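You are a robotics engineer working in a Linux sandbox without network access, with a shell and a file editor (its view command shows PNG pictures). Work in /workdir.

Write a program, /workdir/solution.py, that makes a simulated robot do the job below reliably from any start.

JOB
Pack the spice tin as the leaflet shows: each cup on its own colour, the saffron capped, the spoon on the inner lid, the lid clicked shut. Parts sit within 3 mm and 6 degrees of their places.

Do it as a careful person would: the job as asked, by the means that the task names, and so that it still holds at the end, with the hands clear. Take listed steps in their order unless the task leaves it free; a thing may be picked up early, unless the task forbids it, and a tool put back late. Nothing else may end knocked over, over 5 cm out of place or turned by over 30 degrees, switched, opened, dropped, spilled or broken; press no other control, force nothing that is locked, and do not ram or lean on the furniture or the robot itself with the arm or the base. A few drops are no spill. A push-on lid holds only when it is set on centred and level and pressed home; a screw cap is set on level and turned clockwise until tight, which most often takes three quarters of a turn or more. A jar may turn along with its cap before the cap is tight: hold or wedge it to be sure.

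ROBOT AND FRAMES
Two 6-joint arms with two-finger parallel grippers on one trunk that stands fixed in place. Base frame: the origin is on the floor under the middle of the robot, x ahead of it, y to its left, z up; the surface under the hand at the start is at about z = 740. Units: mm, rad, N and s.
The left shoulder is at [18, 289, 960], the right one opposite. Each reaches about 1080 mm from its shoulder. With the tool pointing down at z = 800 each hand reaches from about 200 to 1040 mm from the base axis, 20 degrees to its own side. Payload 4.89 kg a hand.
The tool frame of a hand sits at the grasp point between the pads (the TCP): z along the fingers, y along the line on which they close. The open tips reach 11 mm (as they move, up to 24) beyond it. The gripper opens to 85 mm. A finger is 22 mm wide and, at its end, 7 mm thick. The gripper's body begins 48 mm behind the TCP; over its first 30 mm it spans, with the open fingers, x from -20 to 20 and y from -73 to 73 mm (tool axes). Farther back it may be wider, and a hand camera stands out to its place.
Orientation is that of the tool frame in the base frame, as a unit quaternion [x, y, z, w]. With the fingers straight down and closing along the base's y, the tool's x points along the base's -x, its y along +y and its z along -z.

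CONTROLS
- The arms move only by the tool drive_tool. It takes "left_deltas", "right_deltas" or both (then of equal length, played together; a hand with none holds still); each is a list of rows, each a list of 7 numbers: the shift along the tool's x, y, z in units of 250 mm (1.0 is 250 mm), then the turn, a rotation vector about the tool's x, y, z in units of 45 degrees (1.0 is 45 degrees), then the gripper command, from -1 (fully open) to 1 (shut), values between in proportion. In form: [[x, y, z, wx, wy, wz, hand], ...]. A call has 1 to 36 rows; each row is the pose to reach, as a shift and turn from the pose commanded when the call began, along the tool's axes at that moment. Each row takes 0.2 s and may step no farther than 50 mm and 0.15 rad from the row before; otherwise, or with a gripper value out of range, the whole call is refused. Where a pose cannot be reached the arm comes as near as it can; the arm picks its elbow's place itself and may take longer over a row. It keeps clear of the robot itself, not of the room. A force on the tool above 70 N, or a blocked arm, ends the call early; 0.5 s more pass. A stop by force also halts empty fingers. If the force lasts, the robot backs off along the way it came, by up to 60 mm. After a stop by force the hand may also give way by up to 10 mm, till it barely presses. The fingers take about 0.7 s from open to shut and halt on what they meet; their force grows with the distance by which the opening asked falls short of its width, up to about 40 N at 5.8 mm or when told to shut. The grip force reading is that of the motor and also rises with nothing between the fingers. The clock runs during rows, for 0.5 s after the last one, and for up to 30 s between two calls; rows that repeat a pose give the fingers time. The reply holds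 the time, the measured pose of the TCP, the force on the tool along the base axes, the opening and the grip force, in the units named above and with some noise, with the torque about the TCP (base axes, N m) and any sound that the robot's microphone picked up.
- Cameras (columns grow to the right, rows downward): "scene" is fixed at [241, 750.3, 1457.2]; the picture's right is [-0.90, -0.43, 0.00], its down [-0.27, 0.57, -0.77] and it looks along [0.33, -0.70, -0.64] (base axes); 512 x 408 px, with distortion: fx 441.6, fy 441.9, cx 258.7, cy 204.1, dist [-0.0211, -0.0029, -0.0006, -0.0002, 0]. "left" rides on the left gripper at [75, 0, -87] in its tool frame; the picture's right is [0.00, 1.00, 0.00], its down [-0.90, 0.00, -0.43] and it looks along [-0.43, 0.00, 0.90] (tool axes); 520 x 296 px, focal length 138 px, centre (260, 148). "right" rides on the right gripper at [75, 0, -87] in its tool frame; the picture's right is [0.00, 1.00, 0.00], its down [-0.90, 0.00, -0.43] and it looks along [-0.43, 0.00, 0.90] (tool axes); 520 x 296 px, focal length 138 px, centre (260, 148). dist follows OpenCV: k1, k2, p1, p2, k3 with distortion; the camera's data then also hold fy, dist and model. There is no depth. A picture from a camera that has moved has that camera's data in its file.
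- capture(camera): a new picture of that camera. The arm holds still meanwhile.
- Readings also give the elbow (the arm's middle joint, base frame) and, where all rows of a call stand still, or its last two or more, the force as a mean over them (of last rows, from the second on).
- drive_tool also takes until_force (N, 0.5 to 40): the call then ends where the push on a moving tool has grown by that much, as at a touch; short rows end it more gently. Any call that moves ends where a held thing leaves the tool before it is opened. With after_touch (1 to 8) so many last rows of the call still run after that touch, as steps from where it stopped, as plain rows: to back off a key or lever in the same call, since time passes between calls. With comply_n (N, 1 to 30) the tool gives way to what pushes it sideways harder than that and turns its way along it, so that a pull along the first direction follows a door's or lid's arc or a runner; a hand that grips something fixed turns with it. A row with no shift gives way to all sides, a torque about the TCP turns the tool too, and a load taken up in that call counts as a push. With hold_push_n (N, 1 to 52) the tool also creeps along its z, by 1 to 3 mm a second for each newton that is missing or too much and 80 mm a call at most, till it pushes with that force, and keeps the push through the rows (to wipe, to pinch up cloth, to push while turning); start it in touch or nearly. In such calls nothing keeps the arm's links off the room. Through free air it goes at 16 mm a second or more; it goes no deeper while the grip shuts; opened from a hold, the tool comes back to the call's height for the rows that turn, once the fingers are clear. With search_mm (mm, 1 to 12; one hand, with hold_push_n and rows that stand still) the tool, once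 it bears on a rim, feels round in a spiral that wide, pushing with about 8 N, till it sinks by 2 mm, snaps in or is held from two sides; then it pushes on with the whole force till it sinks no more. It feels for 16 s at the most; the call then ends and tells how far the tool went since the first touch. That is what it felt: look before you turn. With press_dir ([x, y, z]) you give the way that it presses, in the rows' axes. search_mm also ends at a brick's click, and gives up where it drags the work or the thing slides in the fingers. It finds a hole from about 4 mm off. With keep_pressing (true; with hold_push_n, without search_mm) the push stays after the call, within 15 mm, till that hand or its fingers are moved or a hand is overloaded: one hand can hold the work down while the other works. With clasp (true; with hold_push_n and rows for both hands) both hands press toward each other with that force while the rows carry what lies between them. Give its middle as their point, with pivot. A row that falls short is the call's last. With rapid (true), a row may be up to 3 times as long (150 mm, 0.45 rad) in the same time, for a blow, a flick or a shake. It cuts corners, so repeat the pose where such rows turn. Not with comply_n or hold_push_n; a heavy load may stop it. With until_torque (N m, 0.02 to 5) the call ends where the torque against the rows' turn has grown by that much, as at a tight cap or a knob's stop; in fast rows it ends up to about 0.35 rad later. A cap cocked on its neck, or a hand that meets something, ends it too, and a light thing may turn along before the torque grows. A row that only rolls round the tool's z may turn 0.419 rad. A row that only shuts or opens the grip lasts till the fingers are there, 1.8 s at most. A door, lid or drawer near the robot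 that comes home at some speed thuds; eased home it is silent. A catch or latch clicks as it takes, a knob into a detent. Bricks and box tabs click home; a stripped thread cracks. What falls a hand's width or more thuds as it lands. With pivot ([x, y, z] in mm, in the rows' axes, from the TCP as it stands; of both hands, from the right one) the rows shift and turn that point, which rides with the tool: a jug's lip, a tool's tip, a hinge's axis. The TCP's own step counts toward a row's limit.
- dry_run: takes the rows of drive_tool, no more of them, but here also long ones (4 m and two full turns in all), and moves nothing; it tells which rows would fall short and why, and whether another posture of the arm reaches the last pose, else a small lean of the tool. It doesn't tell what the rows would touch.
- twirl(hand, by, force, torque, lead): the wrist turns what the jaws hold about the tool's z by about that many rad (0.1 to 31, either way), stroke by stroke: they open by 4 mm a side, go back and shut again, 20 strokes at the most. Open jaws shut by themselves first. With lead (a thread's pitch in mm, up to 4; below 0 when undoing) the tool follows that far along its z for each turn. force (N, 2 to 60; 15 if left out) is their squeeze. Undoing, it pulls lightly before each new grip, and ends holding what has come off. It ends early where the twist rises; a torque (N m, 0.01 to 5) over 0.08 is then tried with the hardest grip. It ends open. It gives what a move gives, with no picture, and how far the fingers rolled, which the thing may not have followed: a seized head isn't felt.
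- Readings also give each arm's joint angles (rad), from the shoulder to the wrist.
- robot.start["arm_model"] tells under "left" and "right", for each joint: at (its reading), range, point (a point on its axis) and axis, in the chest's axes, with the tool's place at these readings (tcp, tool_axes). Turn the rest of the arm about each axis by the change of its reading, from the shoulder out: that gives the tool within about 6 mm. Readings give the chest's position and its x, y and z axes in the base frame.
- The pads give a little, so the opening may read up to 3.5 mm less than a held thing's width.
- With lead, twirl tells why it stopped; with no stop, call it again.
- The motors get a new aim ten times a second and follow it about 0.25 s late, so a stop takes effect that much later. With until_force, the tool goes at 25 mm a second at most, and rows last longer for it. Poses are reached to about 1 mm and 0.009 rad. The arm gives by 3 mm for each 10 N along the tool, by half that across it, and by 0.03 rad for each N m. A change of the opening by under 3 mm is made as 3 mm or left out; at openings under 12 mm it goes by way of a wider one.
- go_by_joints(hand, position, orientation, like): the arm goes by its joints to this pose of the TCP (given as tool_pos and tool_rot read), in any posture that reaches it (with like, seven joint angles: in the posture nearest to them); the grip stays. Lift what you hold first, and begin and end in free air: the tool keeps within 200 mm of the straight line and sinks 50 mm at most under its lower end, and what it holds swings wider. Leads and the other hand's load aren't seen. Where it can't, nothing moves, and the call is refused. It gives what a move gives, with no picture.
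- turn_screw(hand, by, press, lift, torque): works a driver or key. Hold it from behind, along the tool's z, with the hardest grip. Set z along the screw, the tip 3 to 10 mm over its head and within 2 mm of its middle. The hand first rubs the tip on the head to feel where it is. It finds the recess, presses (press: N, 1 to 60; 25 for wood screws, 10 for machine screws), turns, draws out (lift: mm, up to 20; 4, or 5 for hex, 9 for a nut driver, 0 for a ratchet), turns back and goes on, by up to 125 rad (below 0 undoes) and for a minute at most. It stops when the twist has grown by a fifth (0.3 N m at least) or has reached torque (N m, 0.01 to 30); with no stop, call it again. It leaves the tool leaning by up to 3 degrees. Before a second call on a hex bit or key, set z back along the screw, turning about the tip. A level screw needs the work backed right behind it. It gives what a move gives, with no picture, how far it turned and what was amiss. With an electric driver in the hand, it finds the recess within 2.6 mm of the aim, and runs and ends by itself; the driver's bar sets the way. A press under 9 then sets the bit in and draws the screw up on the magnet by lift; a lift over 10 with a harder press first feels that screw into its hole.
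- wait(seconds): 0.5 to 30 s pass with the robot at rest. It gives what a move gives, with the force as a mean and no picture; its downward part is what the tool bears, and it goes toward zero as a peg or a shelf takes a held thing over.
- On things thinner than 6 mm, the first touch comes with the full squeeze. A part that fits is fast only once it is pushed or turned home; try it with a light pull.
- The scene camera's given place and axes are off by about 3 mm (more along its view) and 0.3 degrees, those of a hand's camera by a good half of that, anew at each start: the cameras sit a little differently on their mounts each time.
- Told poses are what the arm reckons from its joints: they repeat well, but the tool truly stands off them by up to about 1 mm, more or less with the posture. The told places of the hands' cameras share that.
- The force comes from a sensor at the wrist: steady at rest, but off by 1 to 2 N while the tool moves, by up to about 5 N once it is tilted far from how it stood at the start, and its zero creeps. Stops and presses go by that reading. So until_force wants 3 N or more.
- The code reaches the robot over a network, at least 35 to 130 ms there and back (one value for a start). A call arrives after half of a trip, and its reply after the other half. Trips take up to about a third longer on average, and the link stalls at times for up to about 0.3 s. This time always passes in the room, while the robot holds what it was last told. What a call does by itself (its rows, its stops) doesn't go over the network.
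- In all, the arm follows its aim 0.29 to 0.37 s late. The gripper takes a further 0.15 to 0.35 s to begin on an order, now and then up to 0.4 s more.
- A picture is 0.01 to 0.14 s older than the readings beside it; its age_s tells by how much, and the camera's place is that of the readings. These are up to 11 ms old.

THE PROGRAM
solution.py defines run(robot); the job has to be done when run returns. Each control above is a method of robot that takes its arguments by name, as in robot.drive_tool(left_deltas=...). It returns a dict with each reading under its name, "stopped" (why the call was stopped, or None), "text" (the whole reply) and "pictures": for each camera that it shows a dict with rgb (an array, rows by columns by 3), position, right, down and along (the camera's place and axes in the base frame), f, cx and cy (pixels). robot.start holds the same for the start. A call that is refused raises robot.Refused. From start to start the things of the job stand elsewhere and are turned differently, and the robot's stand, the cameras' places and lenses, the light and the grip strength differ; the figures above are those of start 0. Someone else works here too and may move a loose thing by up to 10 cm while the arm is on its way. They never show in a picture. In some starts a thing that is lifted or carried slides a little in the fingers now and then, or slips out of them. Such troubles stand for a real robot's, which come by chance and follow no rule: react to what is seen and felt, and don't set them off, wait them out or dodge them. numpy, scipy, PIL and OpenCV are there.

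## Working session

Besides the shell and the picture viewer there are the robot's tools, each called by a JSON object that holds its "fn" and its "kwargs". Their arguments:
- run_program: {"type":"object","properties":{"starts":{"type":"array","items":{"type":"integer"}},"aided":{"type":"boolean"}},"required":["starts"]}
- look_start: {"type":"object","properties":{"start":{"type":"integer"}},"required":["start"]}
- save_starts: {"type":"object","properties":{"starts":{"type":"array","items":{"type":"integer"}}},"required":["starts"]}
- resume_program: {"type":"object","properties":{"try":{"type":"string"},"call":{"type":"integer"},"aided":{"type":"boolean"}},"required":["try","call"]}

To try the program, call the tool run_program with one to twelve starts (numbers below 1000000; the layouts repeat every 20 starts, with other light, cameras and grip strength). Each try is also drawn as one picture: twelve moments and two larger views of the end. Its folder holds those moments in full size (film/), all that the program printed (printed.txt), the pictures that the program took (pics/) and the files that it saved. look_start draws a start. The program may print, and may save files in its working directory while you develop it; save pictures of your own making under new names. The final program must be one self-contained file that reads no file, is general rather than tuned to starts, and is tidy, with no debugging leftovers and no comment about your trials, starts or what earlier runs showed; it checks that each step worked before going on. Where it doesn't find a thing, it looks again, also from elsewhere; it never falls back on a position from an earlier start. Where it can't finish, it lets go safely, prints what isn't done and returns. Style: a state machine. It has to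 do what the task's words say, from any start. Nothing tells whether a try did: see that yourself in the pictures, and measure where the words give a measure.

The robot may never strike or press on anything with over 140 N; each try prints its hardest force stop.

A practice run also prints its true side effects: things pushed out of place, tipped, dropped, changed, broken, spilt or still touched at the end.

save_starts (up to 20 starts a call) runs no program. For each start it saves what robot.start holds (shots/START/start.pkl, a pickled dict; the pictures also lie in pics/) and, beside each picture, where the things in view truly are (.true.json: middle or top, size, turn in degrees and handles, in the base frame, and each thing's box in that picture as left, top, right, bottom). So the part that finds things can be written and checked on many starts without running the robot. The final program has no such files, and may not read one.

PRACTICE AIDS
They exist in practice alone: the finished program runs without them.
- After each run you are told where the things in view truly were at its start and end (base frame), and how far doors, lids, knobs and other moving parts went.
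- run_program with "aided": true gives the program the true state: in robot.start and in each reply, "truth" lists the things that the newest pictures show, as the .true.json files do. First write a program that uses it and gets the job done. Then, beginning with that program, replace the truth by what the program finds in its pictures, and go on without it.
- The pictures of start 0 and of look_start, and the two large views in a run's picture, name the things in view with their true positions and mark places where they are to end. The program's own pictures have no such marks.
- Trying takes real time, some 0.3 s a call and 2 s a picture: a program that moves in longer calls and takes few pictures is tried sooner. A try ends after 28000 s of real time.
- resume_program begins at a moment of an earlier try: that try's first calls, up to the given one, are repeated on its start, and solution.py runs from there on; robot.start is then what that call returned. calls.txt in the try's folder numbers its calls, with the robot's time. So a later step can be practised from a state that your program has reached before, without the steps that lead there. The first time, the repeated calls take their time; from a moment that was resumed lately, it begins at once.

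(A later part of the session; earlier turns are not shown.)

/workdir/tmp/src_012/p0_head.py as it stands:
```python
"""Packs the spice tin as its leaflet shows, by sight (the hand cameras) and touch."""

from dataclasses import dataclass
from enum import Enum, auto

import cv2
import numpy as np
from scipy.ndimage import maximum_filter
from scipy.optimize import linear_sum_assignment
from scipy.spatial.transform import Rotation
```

```bash
cd /workdir && cat build.sh && wc -l src/*.py && cat src/p0_head.py src/p1_core.py
```

```text
#!/bin/bash
cd /workdir
python3 - "$@" <<'P'
import sys,glob
parts=[open(f).read().strip('\n') for f in sorted(glob.glob('src/p*.py'))]
s=parts[0]+'\n\n'+'\n\n\n'.join(parts[1:])+'\n'
for extra in sys.argv[1:]: s+=open(f'tmp/{extra}.py').read()
open('solution.py','w').write(s)
P
python3 -c "import solution" && wc -l solution.py
   14 src/p0_head.py
  231 src/p1_core.py
  378 src/p2_things.py
  181 src/p2z_fallen.py
  397 src/p3_hand.py
  548 src/p4_job.py
 1749 total
"""Packs the spice tin as its leaflet shows, by sight (the hand cameras) and touch."""

from collections import Counter
from copy import copy
from dataclasses import dataclass
from enum import Enum, auto
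from itertools import product

import cv2
import numpy as np
from scipy.ndimage import maximum_filter
from scipy.optimize import linear_sum_assignment
from scipy.spatial.transform import Rotation

# ------------------------------------------------------------------ geometry helpers

UP = np.array([0.0, 0.0, 1.0])
FINGERS_DOWN = np.diag([-1.0, 1.0, -1.0])
# The hand camera's place and its right, down and along axes (as columns) in the tool frame.
CAMERA_AT = np.array([75.0, 0.0, -87.0])
CAMERA_AXES = np.array([[0.0, -0.903, -0.43], [1.0, 0.0, 0.0], [0.0, -0.43, 0.903]])


def turn(rotvec):
    return Rotation.from_rotvec(np.asarray(rotvec, float)).as_matrix()


def about_z(degrees):
    return turn(UP * np.radians(degrees))


def toward(degrees):
    """Level unit vector at this heading."""
    a = np.radians(degrees)
    return np.array([np.cos(a), np.sin(a), 0.0])


def heading_of(v):
    return np.degrees(np.arctan2(v[1], v[0]))


def wrap(degrees, period=360.0):
    return (degrees + period / 2) % period - period / 2


def unit(v):
    return v / (np.linalg.norm(v, axis=-1, keepdims=True) + 1e-9)


def lean_of(axis):
    """The level rotation vector that takes the vertical to this axis."""
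    return toward(heading_of(axis) + 90) * np.arctan2(np.hypot(axis[0], axis[1]), axis[2])


def yaw_and_lean(axes):
    """Splits a rotation into a turn about the vertical and a lean that follows it."""
    lean = lean_of(axes[:, 2])
    return heading_of(turn(-lean) @ axes[:, 0]), lean


def at_height(p, z):
    return np.array([p[0], p[1], z], float)


def apart(a, b):
    """Level distance."""
    return np.hypot(a[0] - b[0], a[1] - b[1])


def tip_reach(gap):
    """How far the fingertips stand out beyond the TCP at this opening."""
    return float(np.interp(gap, [0, 20, 30, 40, 48, 54, 60, 70, 85],
                           [24.0, 24.2, 23.8, 22.5, 21.3, 20.2, 18.7, 16.3, 11.0]))


def circle(radius, height=0.0, count=48, centre=(0.0, 0.0)):
    """Points and tangents (count x 2 x 3) of a level circle."""
    a = (np.arange(count) + 0.5) * 2 * np.pi / count
    c, s = np.cos(a), np.sin(a)
    points = np.stack([centre[0] + radius * c, centre[1] + radius * s, height + 0 * a], 1)
    return np.stack([points, np.stack([-s, c, 0 * a], 1)], 1)


def line(a, b, count):
    """Points and tangents of a straight edge."""
    a, b = np.asarray(a, float), np.asarray(b, float)
    points = a + np.linspace(0, 1, count)[:, None] * (b - a)
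    return np.stack([points, np.broadcast_to((b - a) / np.linalg.norm(b - a), points.shape)], 1)


def placed(curves, position, axes):
    out = curves @ axes.T
    out[:, 0] += position
    return out


# ------------------------------------------------------------------ pictures

YELLOW = np.array([0.3, 0.7, -1.0], np.float32)


class View:
    """One picture of a hand camera, ready for edge and colour measurements."""

    def __init__(self, picture, gap, mount=None):
        self.f = float(picture["f"])
        self.middle = np.array([picture["cx"], picture["cy"]], float) - 0.5
        self.told_at = np.array(picture["position"], float)
        self.told_axes = Rotation.from_matrix(
            np.array([picture["right"], picture["down"], picture["along"]], float).T).as_matrix()
        self.tool_axes = self.told_axes @ Rotation.from_matrix(CAMERA_AXES).as_matrix().T
        self.tool_at = self.told_at - self.tool_axes @ CAMERA_AT
        self.remount(np.zeros(6) if mount is None else mount)
        self.rgb = np.asarray(picture["rgb"], np.float32)
        self.clear = self._clear_of_gripper(gap)
        self.frame = np.ones_like(self.clear)
        self.brightness = float(np.log(np.median(self.rgb[self.clear > 0], 0) + 8).mean())
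        self.smooth = cv2.GaussianBlur(self.rgb, (0, 0), 0.6)
        soft = cv2.GaussianBlur(self.rgb, (0, 0), 0.8)
        gx = cv2.Scharr(soft, cv2.CV_32F, 1, 0) / 32
        gy = cv2.Scharr(soft, cv2.CV_32F, 0, 1) / 32
        power = (gx * gx + gy * gy).sum(2)
        self.faint = 3.0 * float(np.sqrt(np.median(power[self.clear > 0]))) + 1.0
        # Edge directions as doubled angles, so that dark-to-light and light-to-dark count alike.
        flow = np.dstack([(gx * gx - gy * gy).sum(2), (2 * gx * gy).sum(2)])
        flow = cv2.GaussianBlur(flow, (0, 0), 0.9)
        flow /= (cv2.GaussianBlur(power, (0, 0), 0.9) + self.faint ** 2)[..., None]
        self.flow = np.dstack([flow * self.clear[..., None], self.clear])

    def remount(self, mount):
        """Corrects the told camera place by a shift and a turn in the camera's own axes."""
        self.at = self.told_at + self.told_axes @ mount[:3]
        self.axes = self.told_axes @ turn(mount[3:])

    def _clear_of_gripper(self, gap):
        inner, tip = gap / 2, tip_reach(gap)
        pad = [(11.5, y, z) for y in (inner - 0.5, inner + 8.5) for z in (tip + 0.5, tip - 40)]
        knuckle = [(15, y, z) for y in (inner, inner + 17) for z in (tip - 36, tip - 50)]
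        links = knuckle + [(20, inner * 0.8 + 2, tip - 47), (20, 1, -72), (20, 70, -80),
                           (15, inner * 0.6 + 48, -45)]
        body = [(30, y, z) for y in (-45, 45) for z in (-51, -90)]
        clear = np.ones(self.rgb.shape[:2], np.uint8)
        for solid in (pad, links, body):
            corners = np.array(solid + [(-x, y, z) for x, y, z in solid], float)
            for side in (1, -1):
                uv = self.pixels(self.tool_at + (corners * [1, side, 1]) @ self.tool_axes.T)
                cv2.fillConvexPoly(clear, cv2.convexHull(np.round(uv).astype(np.int32)), 0)
        return cv2.erode(clear, np.ones((5, 5), np.uint8), borderValue=0).astype(np.float32)

    def hide(self, points):
        """Leaves out the part of the picture that the convex hull of these points covers."""
        cover = np.zeros(self.clear.shape, np.uint8)
        cv2.fillConvexPoly(cover, cv2.convexHull(np.round(self.pixels(points)).astype(np.int32)), 1)
        free = 1 - cv2.dilate(cover, np.ones((5, 5), np.uint8))
        self.clear = self.clear * free
        self.flow = self.flow * free[..., None]

    def without(self, curves):
        """A copy in which the edges that run along these curves (a point for each mm) are wiped out."""
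        uv, n, _ = self.outline(curves)
        inside = self.sample(self.frame, uv[:, None])[:, 0] > 0.99
        (u, v), n = np.round(uv[inside]).astype(int).T, n[inside]
        known = np.zeros_like(self.flow)
        known[v, u, :2] = np.stack([n[:, 0] ** 2 - n[:, 1] ** 2, 2 * n[:, 0] * n[:, 1]], 1)
        known = 5 * cv2.GaussianBlur(known, (0, 0), 1.3)
        known /= np.maximum(np.linalg.norm(known, axis=-1, keepdims=True), 1)
        view = copy(self)
        view.flow = self.flow - np.maximum((self.flow * known).sum(-1, keepdims=True), 0) * known
        return view

    def blurred(self, width):
        view = copy(self)
        view.flow = cv2.GaussianBlur(self.flow, (0, 0), width)
        return view

    def pixels(self, points):
        at, axes, middle = (x.astype(points.dtype) for x in (self.at, self.axes, self.middle))
        q = (points - at) @ axes
        return middle + self.f * q[..., :2] / np.maximum(q[..., 2:], 1.0)

    def outline(self, curves):
        """Pixels, unit normals and the tangents' lengths, in the picture, of points with tangents."""
        uv = self.pixels(curves[..., 0, :])
        t = 10 * (self.pixels(curves[..., 0, :] + 0.1 * curves[..., 1, :]) - uv)
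        length = np.hypot(t[..., 0], t[..., 1]) + 1e-9
        return uv, np.stack([-t[..., 1] / length, t[..., 0] / length], -1), length

    @staticmethod
    def sample(image, uv, how=cv2.INTER_LINEAR):
        grid = np.ascontiguousarray(uv, np.float32).reshape(-1, uv.shape[-2], 2)
        parts = [cv2.remap(image, grid[i:i + 30000], None, how) for i in range(0, len(grid), 30000)]
        return np.concatenate(parts).reshape(uv.shape[:-1] + image.shape[2:])

    def support(self, curves, by_length=False):
        """How well picture edges run along these curves (up to 1), and the share of them in view."""
        uv, n, length = self.outline(curves)
        s = self.sample(self.flow, uv)
        if by_length:
            s *= (length / length.mean(-1, keepdims=True))[..., None]
        along = s[..., 0] * (n[..., 0] ** 2 - n[..., 1] ** 2) + s[..., 1] * 2 * n[..., 0] * n[..., 1]
        seen = s[..., 2].mean(-1)
        return along.mean(-1) / np.maximum(seen, 0.4), seen

    def colours(self, points):
        """The colours at those of the points that are in view."""
        uv = self.pixels(points)
        return self.sample(self.smooth, uv)[self.sample(self.clear, uv) > 0.99]

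    def edge_offsets(self, uv, normal, width, steel):
        """For each outline point, the way along its normal to the nearby edge, and a weight.

        Where steel is set, only a change from grey (inside) to wood (outside) is an edge."""
        t = np.linspace(-2.5, 2.5, 21) * width
        grid = uv[:, None] + normal[:, None] * t[:, None]
        slope = (self.sample(self.smooth, grid + 0.5 * normal[:, None], cv2.INTER_CUBIC)
                 - self.sample(self.smooth, grid - 0.5 * normal[:, None], cv2.INTER_CUBIC))
        power = np.where(steel[:, None], 9 * np.maximum(slope @ YELLOW, 0) ** 2, (slope ** 2).sum(-1))
        power = power * np.exp(-0.5 * (t / width) ** 2)
        total = power.sum(1) + 1e-6
        weight = total / (total + 10 * self.faint ** 2)
        clear = self.sample(self.clear, uv[:, None])[:, 0] > 0.99
        return (power @ t) / total, weight * clear


def fit_edges(views, curves_of, steel, start, spread, widths=(2.5, 2.0, 1.5, 1.5, 1.2, 1.2, 1.2, 1.2), prior=None):
    """Fits the parameters of curves_of(parameters, view) to the edges in the views.

    spread says how far each parameter may be expected to lie from prior (or from start)."""
    x = np.array(start, float)
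    prior = x.copy() if prior is None else np.asarray(prior, float)
    spread = np.asarray(spread, float)
    for width in widths:
        normal_matrix = np.eye(len(x))
        pull = (prior - x) / spread
        for view in views:
            uv, normal, _ = view.outline(curves_of(x, view))
            offset, weight = view.edge_offsets(uv, normal, width, steel)
            weight = 2.0 * weight / (1 + (offset / width) ** 2)
            slopes = np.stack([
                ((view.pixels(curves_of(x + 0.01 * step, view)[:, 0]) - uv) * normal).sum(1) / 0.01
                for step in np.diag(spread)], 1)
            normal_matrix += slopes.T @ (slopes * weight[:, None])
            pull += slopes.T @ (weight * offset * 1.4)
        x += np.linalg.solve(normal_matrix, pull) * spread
    return x
```

```bash
cd /workdir && cat src/p2_things.py
```

```text
# ------------------------------------------------------------------ the parts

BOARD = 750.0       # top of the board that the parts lie on
TABLE = 740.0
SURE_ENOUGH = 0.25  # the least rating at which a part counts as seen


@dataclass(frozen=True, eq=False)
class Shape:
    """A round part, described from the middle of its top edge."""
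    edge: np.ndarray        # the curves that pictures show of it
    steel: np.ndarray       # which of their points part steel from wood
    radius: float
    height: float           # of the top edge over the part's foot
    lean: float             # its tilt in degrees when it stands over the board's edge
    lean_drop: float        # how much lower its top edge is then
    patch: np.ndarray       # where its colour is read
    crown: float = 0.0      # how far a knob or ring stands over the top edge


def make_shape(circles, radius, height, lean, lean_drop, patch, crown=0.0):
    edge = np.concatenate([circle(r, z, n) for r, z, n, _ in circles])
    steel = np.concatenate([np.full(n, is_steel) for _, _, n, is_steel in circles])
    patch = np.concatenate([circle(r, z, 12) for r, z in patch])
    return Shape(edge, steel, radius, height, lean, lean_drop, patch, crown)


CUP = make_shape([(22.6, 0, 48, False)], 24.0, 40.0, 19, 5, [(12, 0), (6, 0)])
CAP = make_shape([(27.2, 0, 48, True)], 27.0, 12.5, 19, 2, [(16, 0), (8, 0)])
SPOON = make_shape([(13.4, 0, 32, False)], 16.0, 19.5, 33, 11, [(14.5, 0)])
INNER_LID = make_shape([(95.9, 0, 96, True), (19.3, 12, 32, False)], 96.0, 3.7, 5, 0, [(19, 10)], 13.0)
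LID = make_shape([(103.2, 0, 96, True), (15.1, 22.5, 32, False)], 103.5, 32.0, 5, 0, [(7, 24)], 26.0)
# What stands out of the inner lid once it lies in the tin.
RING = make_shape([(19.3, 11.5, 32, False), (19.3, -0.5, 32, False)], 20.5, 3.7, 5, 0, [(19, 10)], 13.0)

# Each part's shape and colour: log(R/G), log(G/B) and log(brightness / the picture's brightness).
PARTS = {
    "saffron": (CUP, (0.88, 0.21, -0.83)),
    "cinnamon": (CUP, (0.47, 0.30, -0.58)),
    "cardamom": (CUP, (-0.04, 0.53, -0.57)),
    "pepper": (CUP, (0.13, 0.10, -0.88)),
    "ginger": (CUP, (0.16, 0.33, -0.10)),
    "turmeric": (CUP, (0.27, 0.92, -0.24)),
    "sugar": (CUP, (0.08, 0.12, -0.02)),
    "cap": (CAP, (0.08, 0.09, 0.07)),
    "spoon": (SPOON, (0.35, 0.36, -0.35)),
    "inner lid": (INNER_LID, (0.24, 0.54, -0.32)),
    "lid": (LID, (0.12, 0.11, -0.82)),
}
HANDLE_END, HANDLE_WIDTH = 56.0, 10.0
HANDLE = np.concatenate([line((20, y, -0.5), (HANDLE_END - 3, y, -0.5), 12)
                         for y in (-HANDLE_WIDTH / 2, HANDLE_WIDTH / 2)])


@dataclass
class Pose:
    at: np.ndarray          # the middle of the top edge
    axis: np.ndarray
    yaw: float = 0.0        # matters for the spoon (its handle) and the tin (from label to back)
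    score: float = 0.0

    @property
    def axes(self):
        return turn(lean_of(self.axis)) @ about_z(self.yaw)

    @property
    def tilt(self):
        return float(np.degrees(np.linalg.norm(lean_of(self.axis))))


def middle_of(shape, pose):
    return pose.at - pose.axis * shape.height / 2


def hull_of(shape, pose):
    """Points round the top edge and the foot of a part, and on what stands out of it."""
    rims = [circle(shape.radius, z, 24) for z in (0, -shape.height)]
    return placed(np.concatenate(rims + [all_edges(shape, False)[0]]), pose.at, pose.axes)[:, 0]


def colour_code(view, points):
    colours = view.colours(points)
    if len(colours) < 0.6 * len(points):
        return None
    r, g, b = np.log(np.median(colours, 0) + 8)
    return np.array([r - g, g - b, (r + g + b) / 3 - view.brightness])


def colour_misfit(code, name):
    """Squared distance, in usual spreads, of a colour from that of this part."""
    wanted = np.array(PARTS[name][1])
    spread = np.array([0.06, 0.06, 0.2]) + np.array([0.06, 0.12, 0.0]) * np.abs(wanted)
    return float((((code - wanted) / spread) ** 2).sum())


def steepness(view, points):
    """A view's worth for these places: 1 straight below it, 0 where it looks too flatly."""
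    ray = points - view.at
    cosine = -ray[..., 2] / np.linalg.norm(ray, axis=-1)
    return np.clip((cosine - 0.57) / 0.35, 0, 1)


def joint_support(views, curves, places):
    """The views' mean support for the same curves set at each of these places."""
    total, weight = np.zeros(len(places)), np.full(len(places), 0.1)
    shift = np.stack([places, 0 * places], 1)[:, None].astype(np.float32)
    for view in views:
        worth = steepness(view, places) * (view.sample(view.frame, view.pixels(places)[:, None])[:, 0] > 0)
        near = worth > 0
        if near.any():
            support, seen = view.support(curves.astype(np.float32) + shift[near])
            worth = worth[near] * np.clip(2.5 * seen - 1, 0, 1)
            total[near] += worth * support
            weight[near] += worth
    return total / weight


def part_colour(views, shape, pose):
    points = placed(shape.patch, pose.at, pose.axes)[:, 0]
    codes = [(colour_code(view, points), steepness(view, pose.at)) for view in views]
    codes = [(code, worth) for code, worth in codes if code is not None and worth > 0]
    if not codes:
        return None
    return np.average([code for code, _ in codes], 0, [worth ** 2 for _, worth in codes])


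def search_shape(views, shape, middle, reach, count, taken):
    """The likeliest poses of a shape, upright or leaning, within reach (x, y) of middle."""
    step = 3.0
    xs, ys = (c + np.arange(-r, r + 0.1, step) for c, r in zip(middle, reach))
    grid = np.stack([*np.meshgrid(xs, ys, indexing="ij"), np.zeros((len(xs), len(ys)))], -1).reshape(-1, 3)
    top = BOARD + shape.height
    rough = joint_support(views, shape.edge[::3], grid + UP * (top - shape.lean_drop / 2))
    rough = maximum_filter(rough.reshape(len(xs), len(ys)), 3).ravel()
    for at, radius in taken:
        rough[apart(grid.T, at) < radius + shape.radius - 12] = -1
    chosen = np.argsort(-rough)[:max(600, len(grid) // 16)]
    stances = [(top, UP, 1.0), (top - BOARD + TABLE, UP, 0.9)]
    stances += [(top - shape.lean_drop, turn(toward(a) * np.radians(shape.lean)) @ UP, 0.95)
                for a in range(0, 360, 45)]
    scores = np.array([
        odds * joint_support(views, placed(shape.edge[::2], 0, turn(lean_of(axis))), grid[chosen] + UP * z)
        for z, axis, odds in stances])
    found = []
    scores[:, rough[chosen] < 0] = 0
    for i in np.argsort(-scores.max(0)):
        if len(found) == count or scores[:, i].max() < 0.2:
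            break
        if all(apart(grid[chosen[i]], other.at) > 0.6 * shape.radius for other in found):
            z, axis, _ = stances[scores[:, i].argmax()]
            found.append(Pose(grid[chosen[i]] + UP * z, axis, score=scores[:, i].max()))
    return found


def aim_handle(views, pose):
    """Sets a spoon pose's yaw to where its handle points; gives the evidence for a handle there."""
    yaws = np.arange(0, 360, 3.0)
    level = turn(lean_of(pose.axis))
    curves = np.array([placed(HANDLE, pose.at, level @ about_z(a)) for a in yaws])
    total = weight = 0.0
    for view in views:
        worth = steepness(view, pose.at)
        support, seen = view.support(curves)
        core = view.sample(view.smooth, view.pixels((curves[:, :12, 0] + curves[:, 12:, 0]) / 2))
        redness = np.log((core[..., 0] + 8) / (core[..., 1] + 8))
        total = total + worth * seen * (support + np.clip(4 * (redness - 0.2), -0.5, 0.5).mean(1))
        weight = weight + worth * seen
    evidence = total / (weight + 0.1)
    pose.yaw = float(yaws[np.argmax(evidence)])
    return float(np.max(evidence))


def all_edges(shape, on_wood):
    """A shape's curves with the spoon's handle, and which of their points part steel from wood."""
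    handle = HANDLE[:len(HANDLE) * (shape is SPOON)]
    return np.concatenate([shape.edge, handle]), np.append(shape.steel & on_wood, np.zeros(len(handle), bool))


def fit_part(views, shape, pose, on_wood=True):
    """Fits a pose closely; its score is the support in the view that agrees least."""
    views = [view for view in views if steepness(view, pose.at) > 0.1
             and view.support(placed(shape.edge, pose.at, pose.axes))[1] > 0.5]
    if not views:
        return Pose(pose.at, pose.axis, pose.yaw, 0.0)
    edge, steel = all_edges(shape, on_wood)

    # The size is fitted too, since either side of a thin rim may be the one that shows.
    def curves_of(x, _):
        return placed(edge * (x[6], x[6], 1), x[:3], turn([x[3], x[4], 0]) @ about_z(x[5]))

    tilt = np.radians(shape.lean) * 0.6
    x = fit_edges(views, curves_of, steel, [*pose.at, *lean_of(pose.axis)[:2], pose.yaw, 1.0],
                  [4, 4, 4, tilt, tilt, 8, 0.04 if shape is CUP else 1e-4])
    score = min(float(view.support(curves_of(x, view))[0]) for view in views)
    return Pose(x[:3], turn([x[3], x[4], 0]) @ UP, x[5], score)


def still_there(view, shape, pose, on_wood):
    """Whether a new picture shows the part at the same place."""
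    edge, steel = all_edges(shape, on_wood)

    def curves_of(x, _):
        return placed(edge, pose.at + view.axes[:, :2] @ x, pose.axes)

    x = fit_edges([view], curves_of, steel, [0, 0], [3, 3])
    return np.hypot(*x) < 3.5 and view.support(curves_of(x, view))[0] > 0.25


def rate_part(views, shape, pose):
    """How sure it is that this shape lies there; about 0.5 to 0.9 if so."""
    value = joint_support(views, placed(shape.edge, 0, pose.axes), pose.at[None])[0]
    if shape is SPOON:
        value = 0.6 * value + 0.4 * min(aim_handle(views, Pose(pose.at, pose.axis)), 1.0)
    return value


def off_stance(shape, pose):
    """By how many mm or degrees a pose is not that of a part standing on the board or the table."""
    too_low = TABLE + shape.height - 3 - 0.2 * shape.lean_drop - pose.at[2]
    too_high = pose.at[2] - BOARD - shape.height - 3
    return max(too_low, too_high, pose.tilt - shape.lean - 10, 0)


def find_parts(views, names, middle, reach, taken):
    """Finds the named parts near middle. taken lists (place, radius) of what is known to be there."""
    found, taken = {}, list(taken)
    for shapes in ((LID,), (INNER_LID,), (CUP, CAP, SPOON)):
        wanted = [name for name in names if PARTS[name][0] in shapes]
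        offers = []
        for shape in {PARTS[name][0] for name in wanted}:
            kin = [name for name in wanted if PARTS[name][0] is shape]
            for pose in search_shape(views, shape, middle, reach, 10 + 2 * len(kin), taken):
                if shape is SPOON:
                    aim_handle(views, pose)
                pose = fit_part(views, shape, pose)
                code = part_colour(views, shape, pose)
                if code is not None:
                    value = rate_part(views, shape, pose) - 0.03 * off_stance(shape, pose)
                    offers += [(value - 0.02 * colour_misfit(code, name), name, pose) for name in kin]
        # Offers at one spot compete; each name gets the spot that suits all names best.
        spots, best = [], {}
        for value, name, pose in sorted(offers, key=lambda offer: -offer[0]):
            if value > SURE_ENOUGH:
                spot = next((i for i, at in enumerate(spots) if apart(at, pose.at) < 32), len(spots))
                spots += [pose.at] * (spot == len(spots))
                best.setdefault((wanted.index(name), spot), Pose(pose.at, pose.axis, pose.yaw, value))
        gain = np.zeros((len(wanted), len(spots)))
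        for pair, pose in best.items():
            gain[pair] = pose.score
        for pair in zip(*linear_sum_assignment(-gain)):
            if pair in best:
                name = wanted[pair[0]]
                found[name] = best[pair]
                taken.append((best[pair].at, PARTS[name][0].radius))
    return found


# ------------------------------------------------------------------ the tin

TIN_RADIUS, TIN_TOP, TIN_FLOOR, TIN_LEDGE = 100.0, BOARD + 58, BOARD + 4, BOARD + 50
SEAT_TOP, SEAT_PITCH = BOARD + 19, 63.5
# The outer seats: their headings from the tin's back, and all seats' colours, coded as in PARTS.
SEAT_HEADINGS = {"cardamom": 0, "cinnamon": 60, "sugar": 120, "turmeric": 180, "ginger": 240, "pepper": 300}
SEAT_COLOURS = {
    "saffron": (0.85, 0.22, -0.85), "cardamom": (-0.03, 0.50, -0.45), "cinnamon": (0.44, 0.33, -0.90),
    "sugar": (0.09, 0.12, -0.10), "turmeric": (0.32, 0.80, -0.50), "ginger": (0.19, 0.35, -0.40),
    "pepper": (0.18, 0.18, -1.35),
}
SEATS = {"saffron": np.zeros(3), **{name: SEAT_PITCH * toward(a) for name, a in SEAT_HEADINGS.items()}}
SEAT_PATCH = np.array([(x, y, TIN_FLOOR + 1 - TIN_TOP) for x in (-16, -12, 12, 16) for y in (-8, -3, 3, 8)])
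TIN_RIM = circle(99.7, 0, 160)


def tin_edges(seats, filled=()):
    """The tin's rim and these seats (or the cups in them), from the rim's middle, and what is steel."""
    edge = np.concatenate([TIN_RIM] + [
        placed(CUP.edge, at_height(SEATS[name], TIN_FLOOR + CUP.height - TIN_TOP), np.eye(3)) if name in filled
        else circle(26.3, SEAT_TOP - TIN_TOP, 32, SEATS[name]) for name in seats])
    return edge, np.arange(len(edge)) < len(TIN_RIM)


def search_rims(views, middle, reach, count):
    """The likeliest places of the tin's rim within reach of middle."""
    span = np.arange(-reach, reach + 0.1, 3.0)
    grid = np.stack(np.meshgrid(middle[0] + span, middle[1] + span, [TIN_TOP]), -1).reshape(-1, 3)
    support = joint_support(views, TIN_RIM[::4], grid)
    found = []
    for i in np.argsort(-support)[:2000]:
        if len(found) < count and all(apart(grid[i], at) > 15 for at in found):
            found.append(grid[i])
    return found


def seat_misfit(view, tin):
    """How far the colours in the seats are from those of the empty tin; under 3 where they are its own."""
    misfits = []
    for name, seat in SEATS.items():
        code = colour_code(view, tin.at + (seat + SEAT_PATCH) @ tin.axes.T)
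        if code is not None:
            spread = np.array([0.06, 0.06, 0.3]) + np.abs(SEAT_COLOURS[name]) * (0.15, 0.2, 0.1)
            misfits.append(min((((code - SEAT_COLOURS[name]) / spread) ** 2).sum(), 25))
    return np.mean(misfits) if len(misfits) >= 5 else 25.0


def find_empty_tin(view, middle):
    """The empty tin, known by its rim and its coloured seats, or None."""
    edge, _ = tin_edges(SEATS)
    offers = []
    for at in search_rims([view], middle, 330, 8):
        for yaw in range(-180, 180, 4):
            tin = Pose(at, UP, yaw)
            misfit = seat_misfit(view, tin)
            if misfit < 5:
                tin.score = view.support(placed(edge, at, tin.axes))[0] - 0.03 * misfit
                offers.append(tin)
    return max(offers, key=lambda tin: tin.score, default=None)


def calibrate(views, tin):
    """Fits the empty tin and the camera's mount together, from views turned about the tin."""
    edge, steel = tin_edges(SEATS)

    def curves_of(x, view):
        view.remount(x[3:])
        return placed(edge, at_height(x, TIN_TOP), about_z(x[2]))

    x = fit_edges(views, curves_of, steel, [*tin.at[:2], tin.yaw] + [0] * 6,
                  [4, 4, 4] + [2] * 3 + [0.004] * 3, widths=(4, 4, 3, 3, 2, 2, 1.5, 1.5, 1.2, 1.2, 1.2))
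    score = min(float(view.support(curves_of(x, view))[0]) for view in views)
    return Pose(at_height(x, TIN_TOP), UP, x[2], score), x[3:]


def fit_tin(views, tin, filled=None):
    """Fits the tin's rim from a pose near its own; also its yaw, if told which seats are filled."""
    edge, steel = tin_edges([]) if filled is None else tin_edges(SEATS, filled)

    def curves_of(x, _):
        return placed(edge, at_height(x, TIN_TOP), about_z(x[2]))

    yaws = [tin.yaw] if filled is None else tin.yaw + np.arange(-28, 29, 2.0)
    yaw = max(yaws, key=lambda a: sum(view.support(curves_of([*tin.at[:2], a], view))[0] for view in views))
    x = fit_edges(views, curves_of, steel, [*tin.at[:2], yaw], [2, 2, 1e-3 if filled is None else 2])
    score = min(float(view.support(curves_of(x, view)[steel])[0]) for view in views)
    return Pose(at_height(x, TIN_TOP), UP, x[2], score)


def yaw_by_label(view, tin):
    """The tin's yaw as the yellow label on its front tells it, or None."""
    headings = tin.yaw + np.arange(-75, 76)
    uv = view.pixels(np.array([[tin.at - TIN_RADIUS * toward(a) - UP * depth for a in headings]
                               for depth in range(20, 42, 3)]))
    _, green, blue = np.moveaxis(view.sample(view.smooth, uv) + 8, -1, 0)
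    clear = view.sample(view.clear, uv) > 0.99
    signs = np.where((clear & (green > 2.3 * blue)).any(0), 1.0, -1.0 * clear.all(0))
    match = np.convolve(signs, [-1] * 12 + [1] * 45 + [-1] * 12, "same") / 69
    return float(headings[match == match.max()].mean()) if match.max() > 0.4 else None


# ------------------------------------------------------------------ the board

BOARD_HALF = np.array([185.0, 410.0])


def find_board(views, tin):
    """The board under the tin, by its four edges."""
    corners = [(*(BOARD_HALF * sign), 0) for sign in ((1, 1), (-1, 1), (-1, -1), (1, -1))]
    edge = np.concatenate([line(corners[i - 1], corners[i], 30) for i in range(4)])
    span = np.arange(-120, 121, 4.0)
    shifts = np.stack(np.meshgrid(span, span, [0.0]), -1).reshape(-1, 3)
    middles = at_height(tin.at, BOARD) + shifts
    curves = placed(edge, 0, tin.axes) + np.stack([middles, 0 * middles], 1)[:, None]
    support = sum(np.prod(view.support(curves), 0) for view in views)
    return Pose(middles[np.argmax(support)], UP, tin.yaw)


def board_margin(board, at):
    """How far inside the board's edges a place lies."""
    return (BOARD_HALF - np.abs((at - board.at) @ board.axes)[..., :2]).min(-1)
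```

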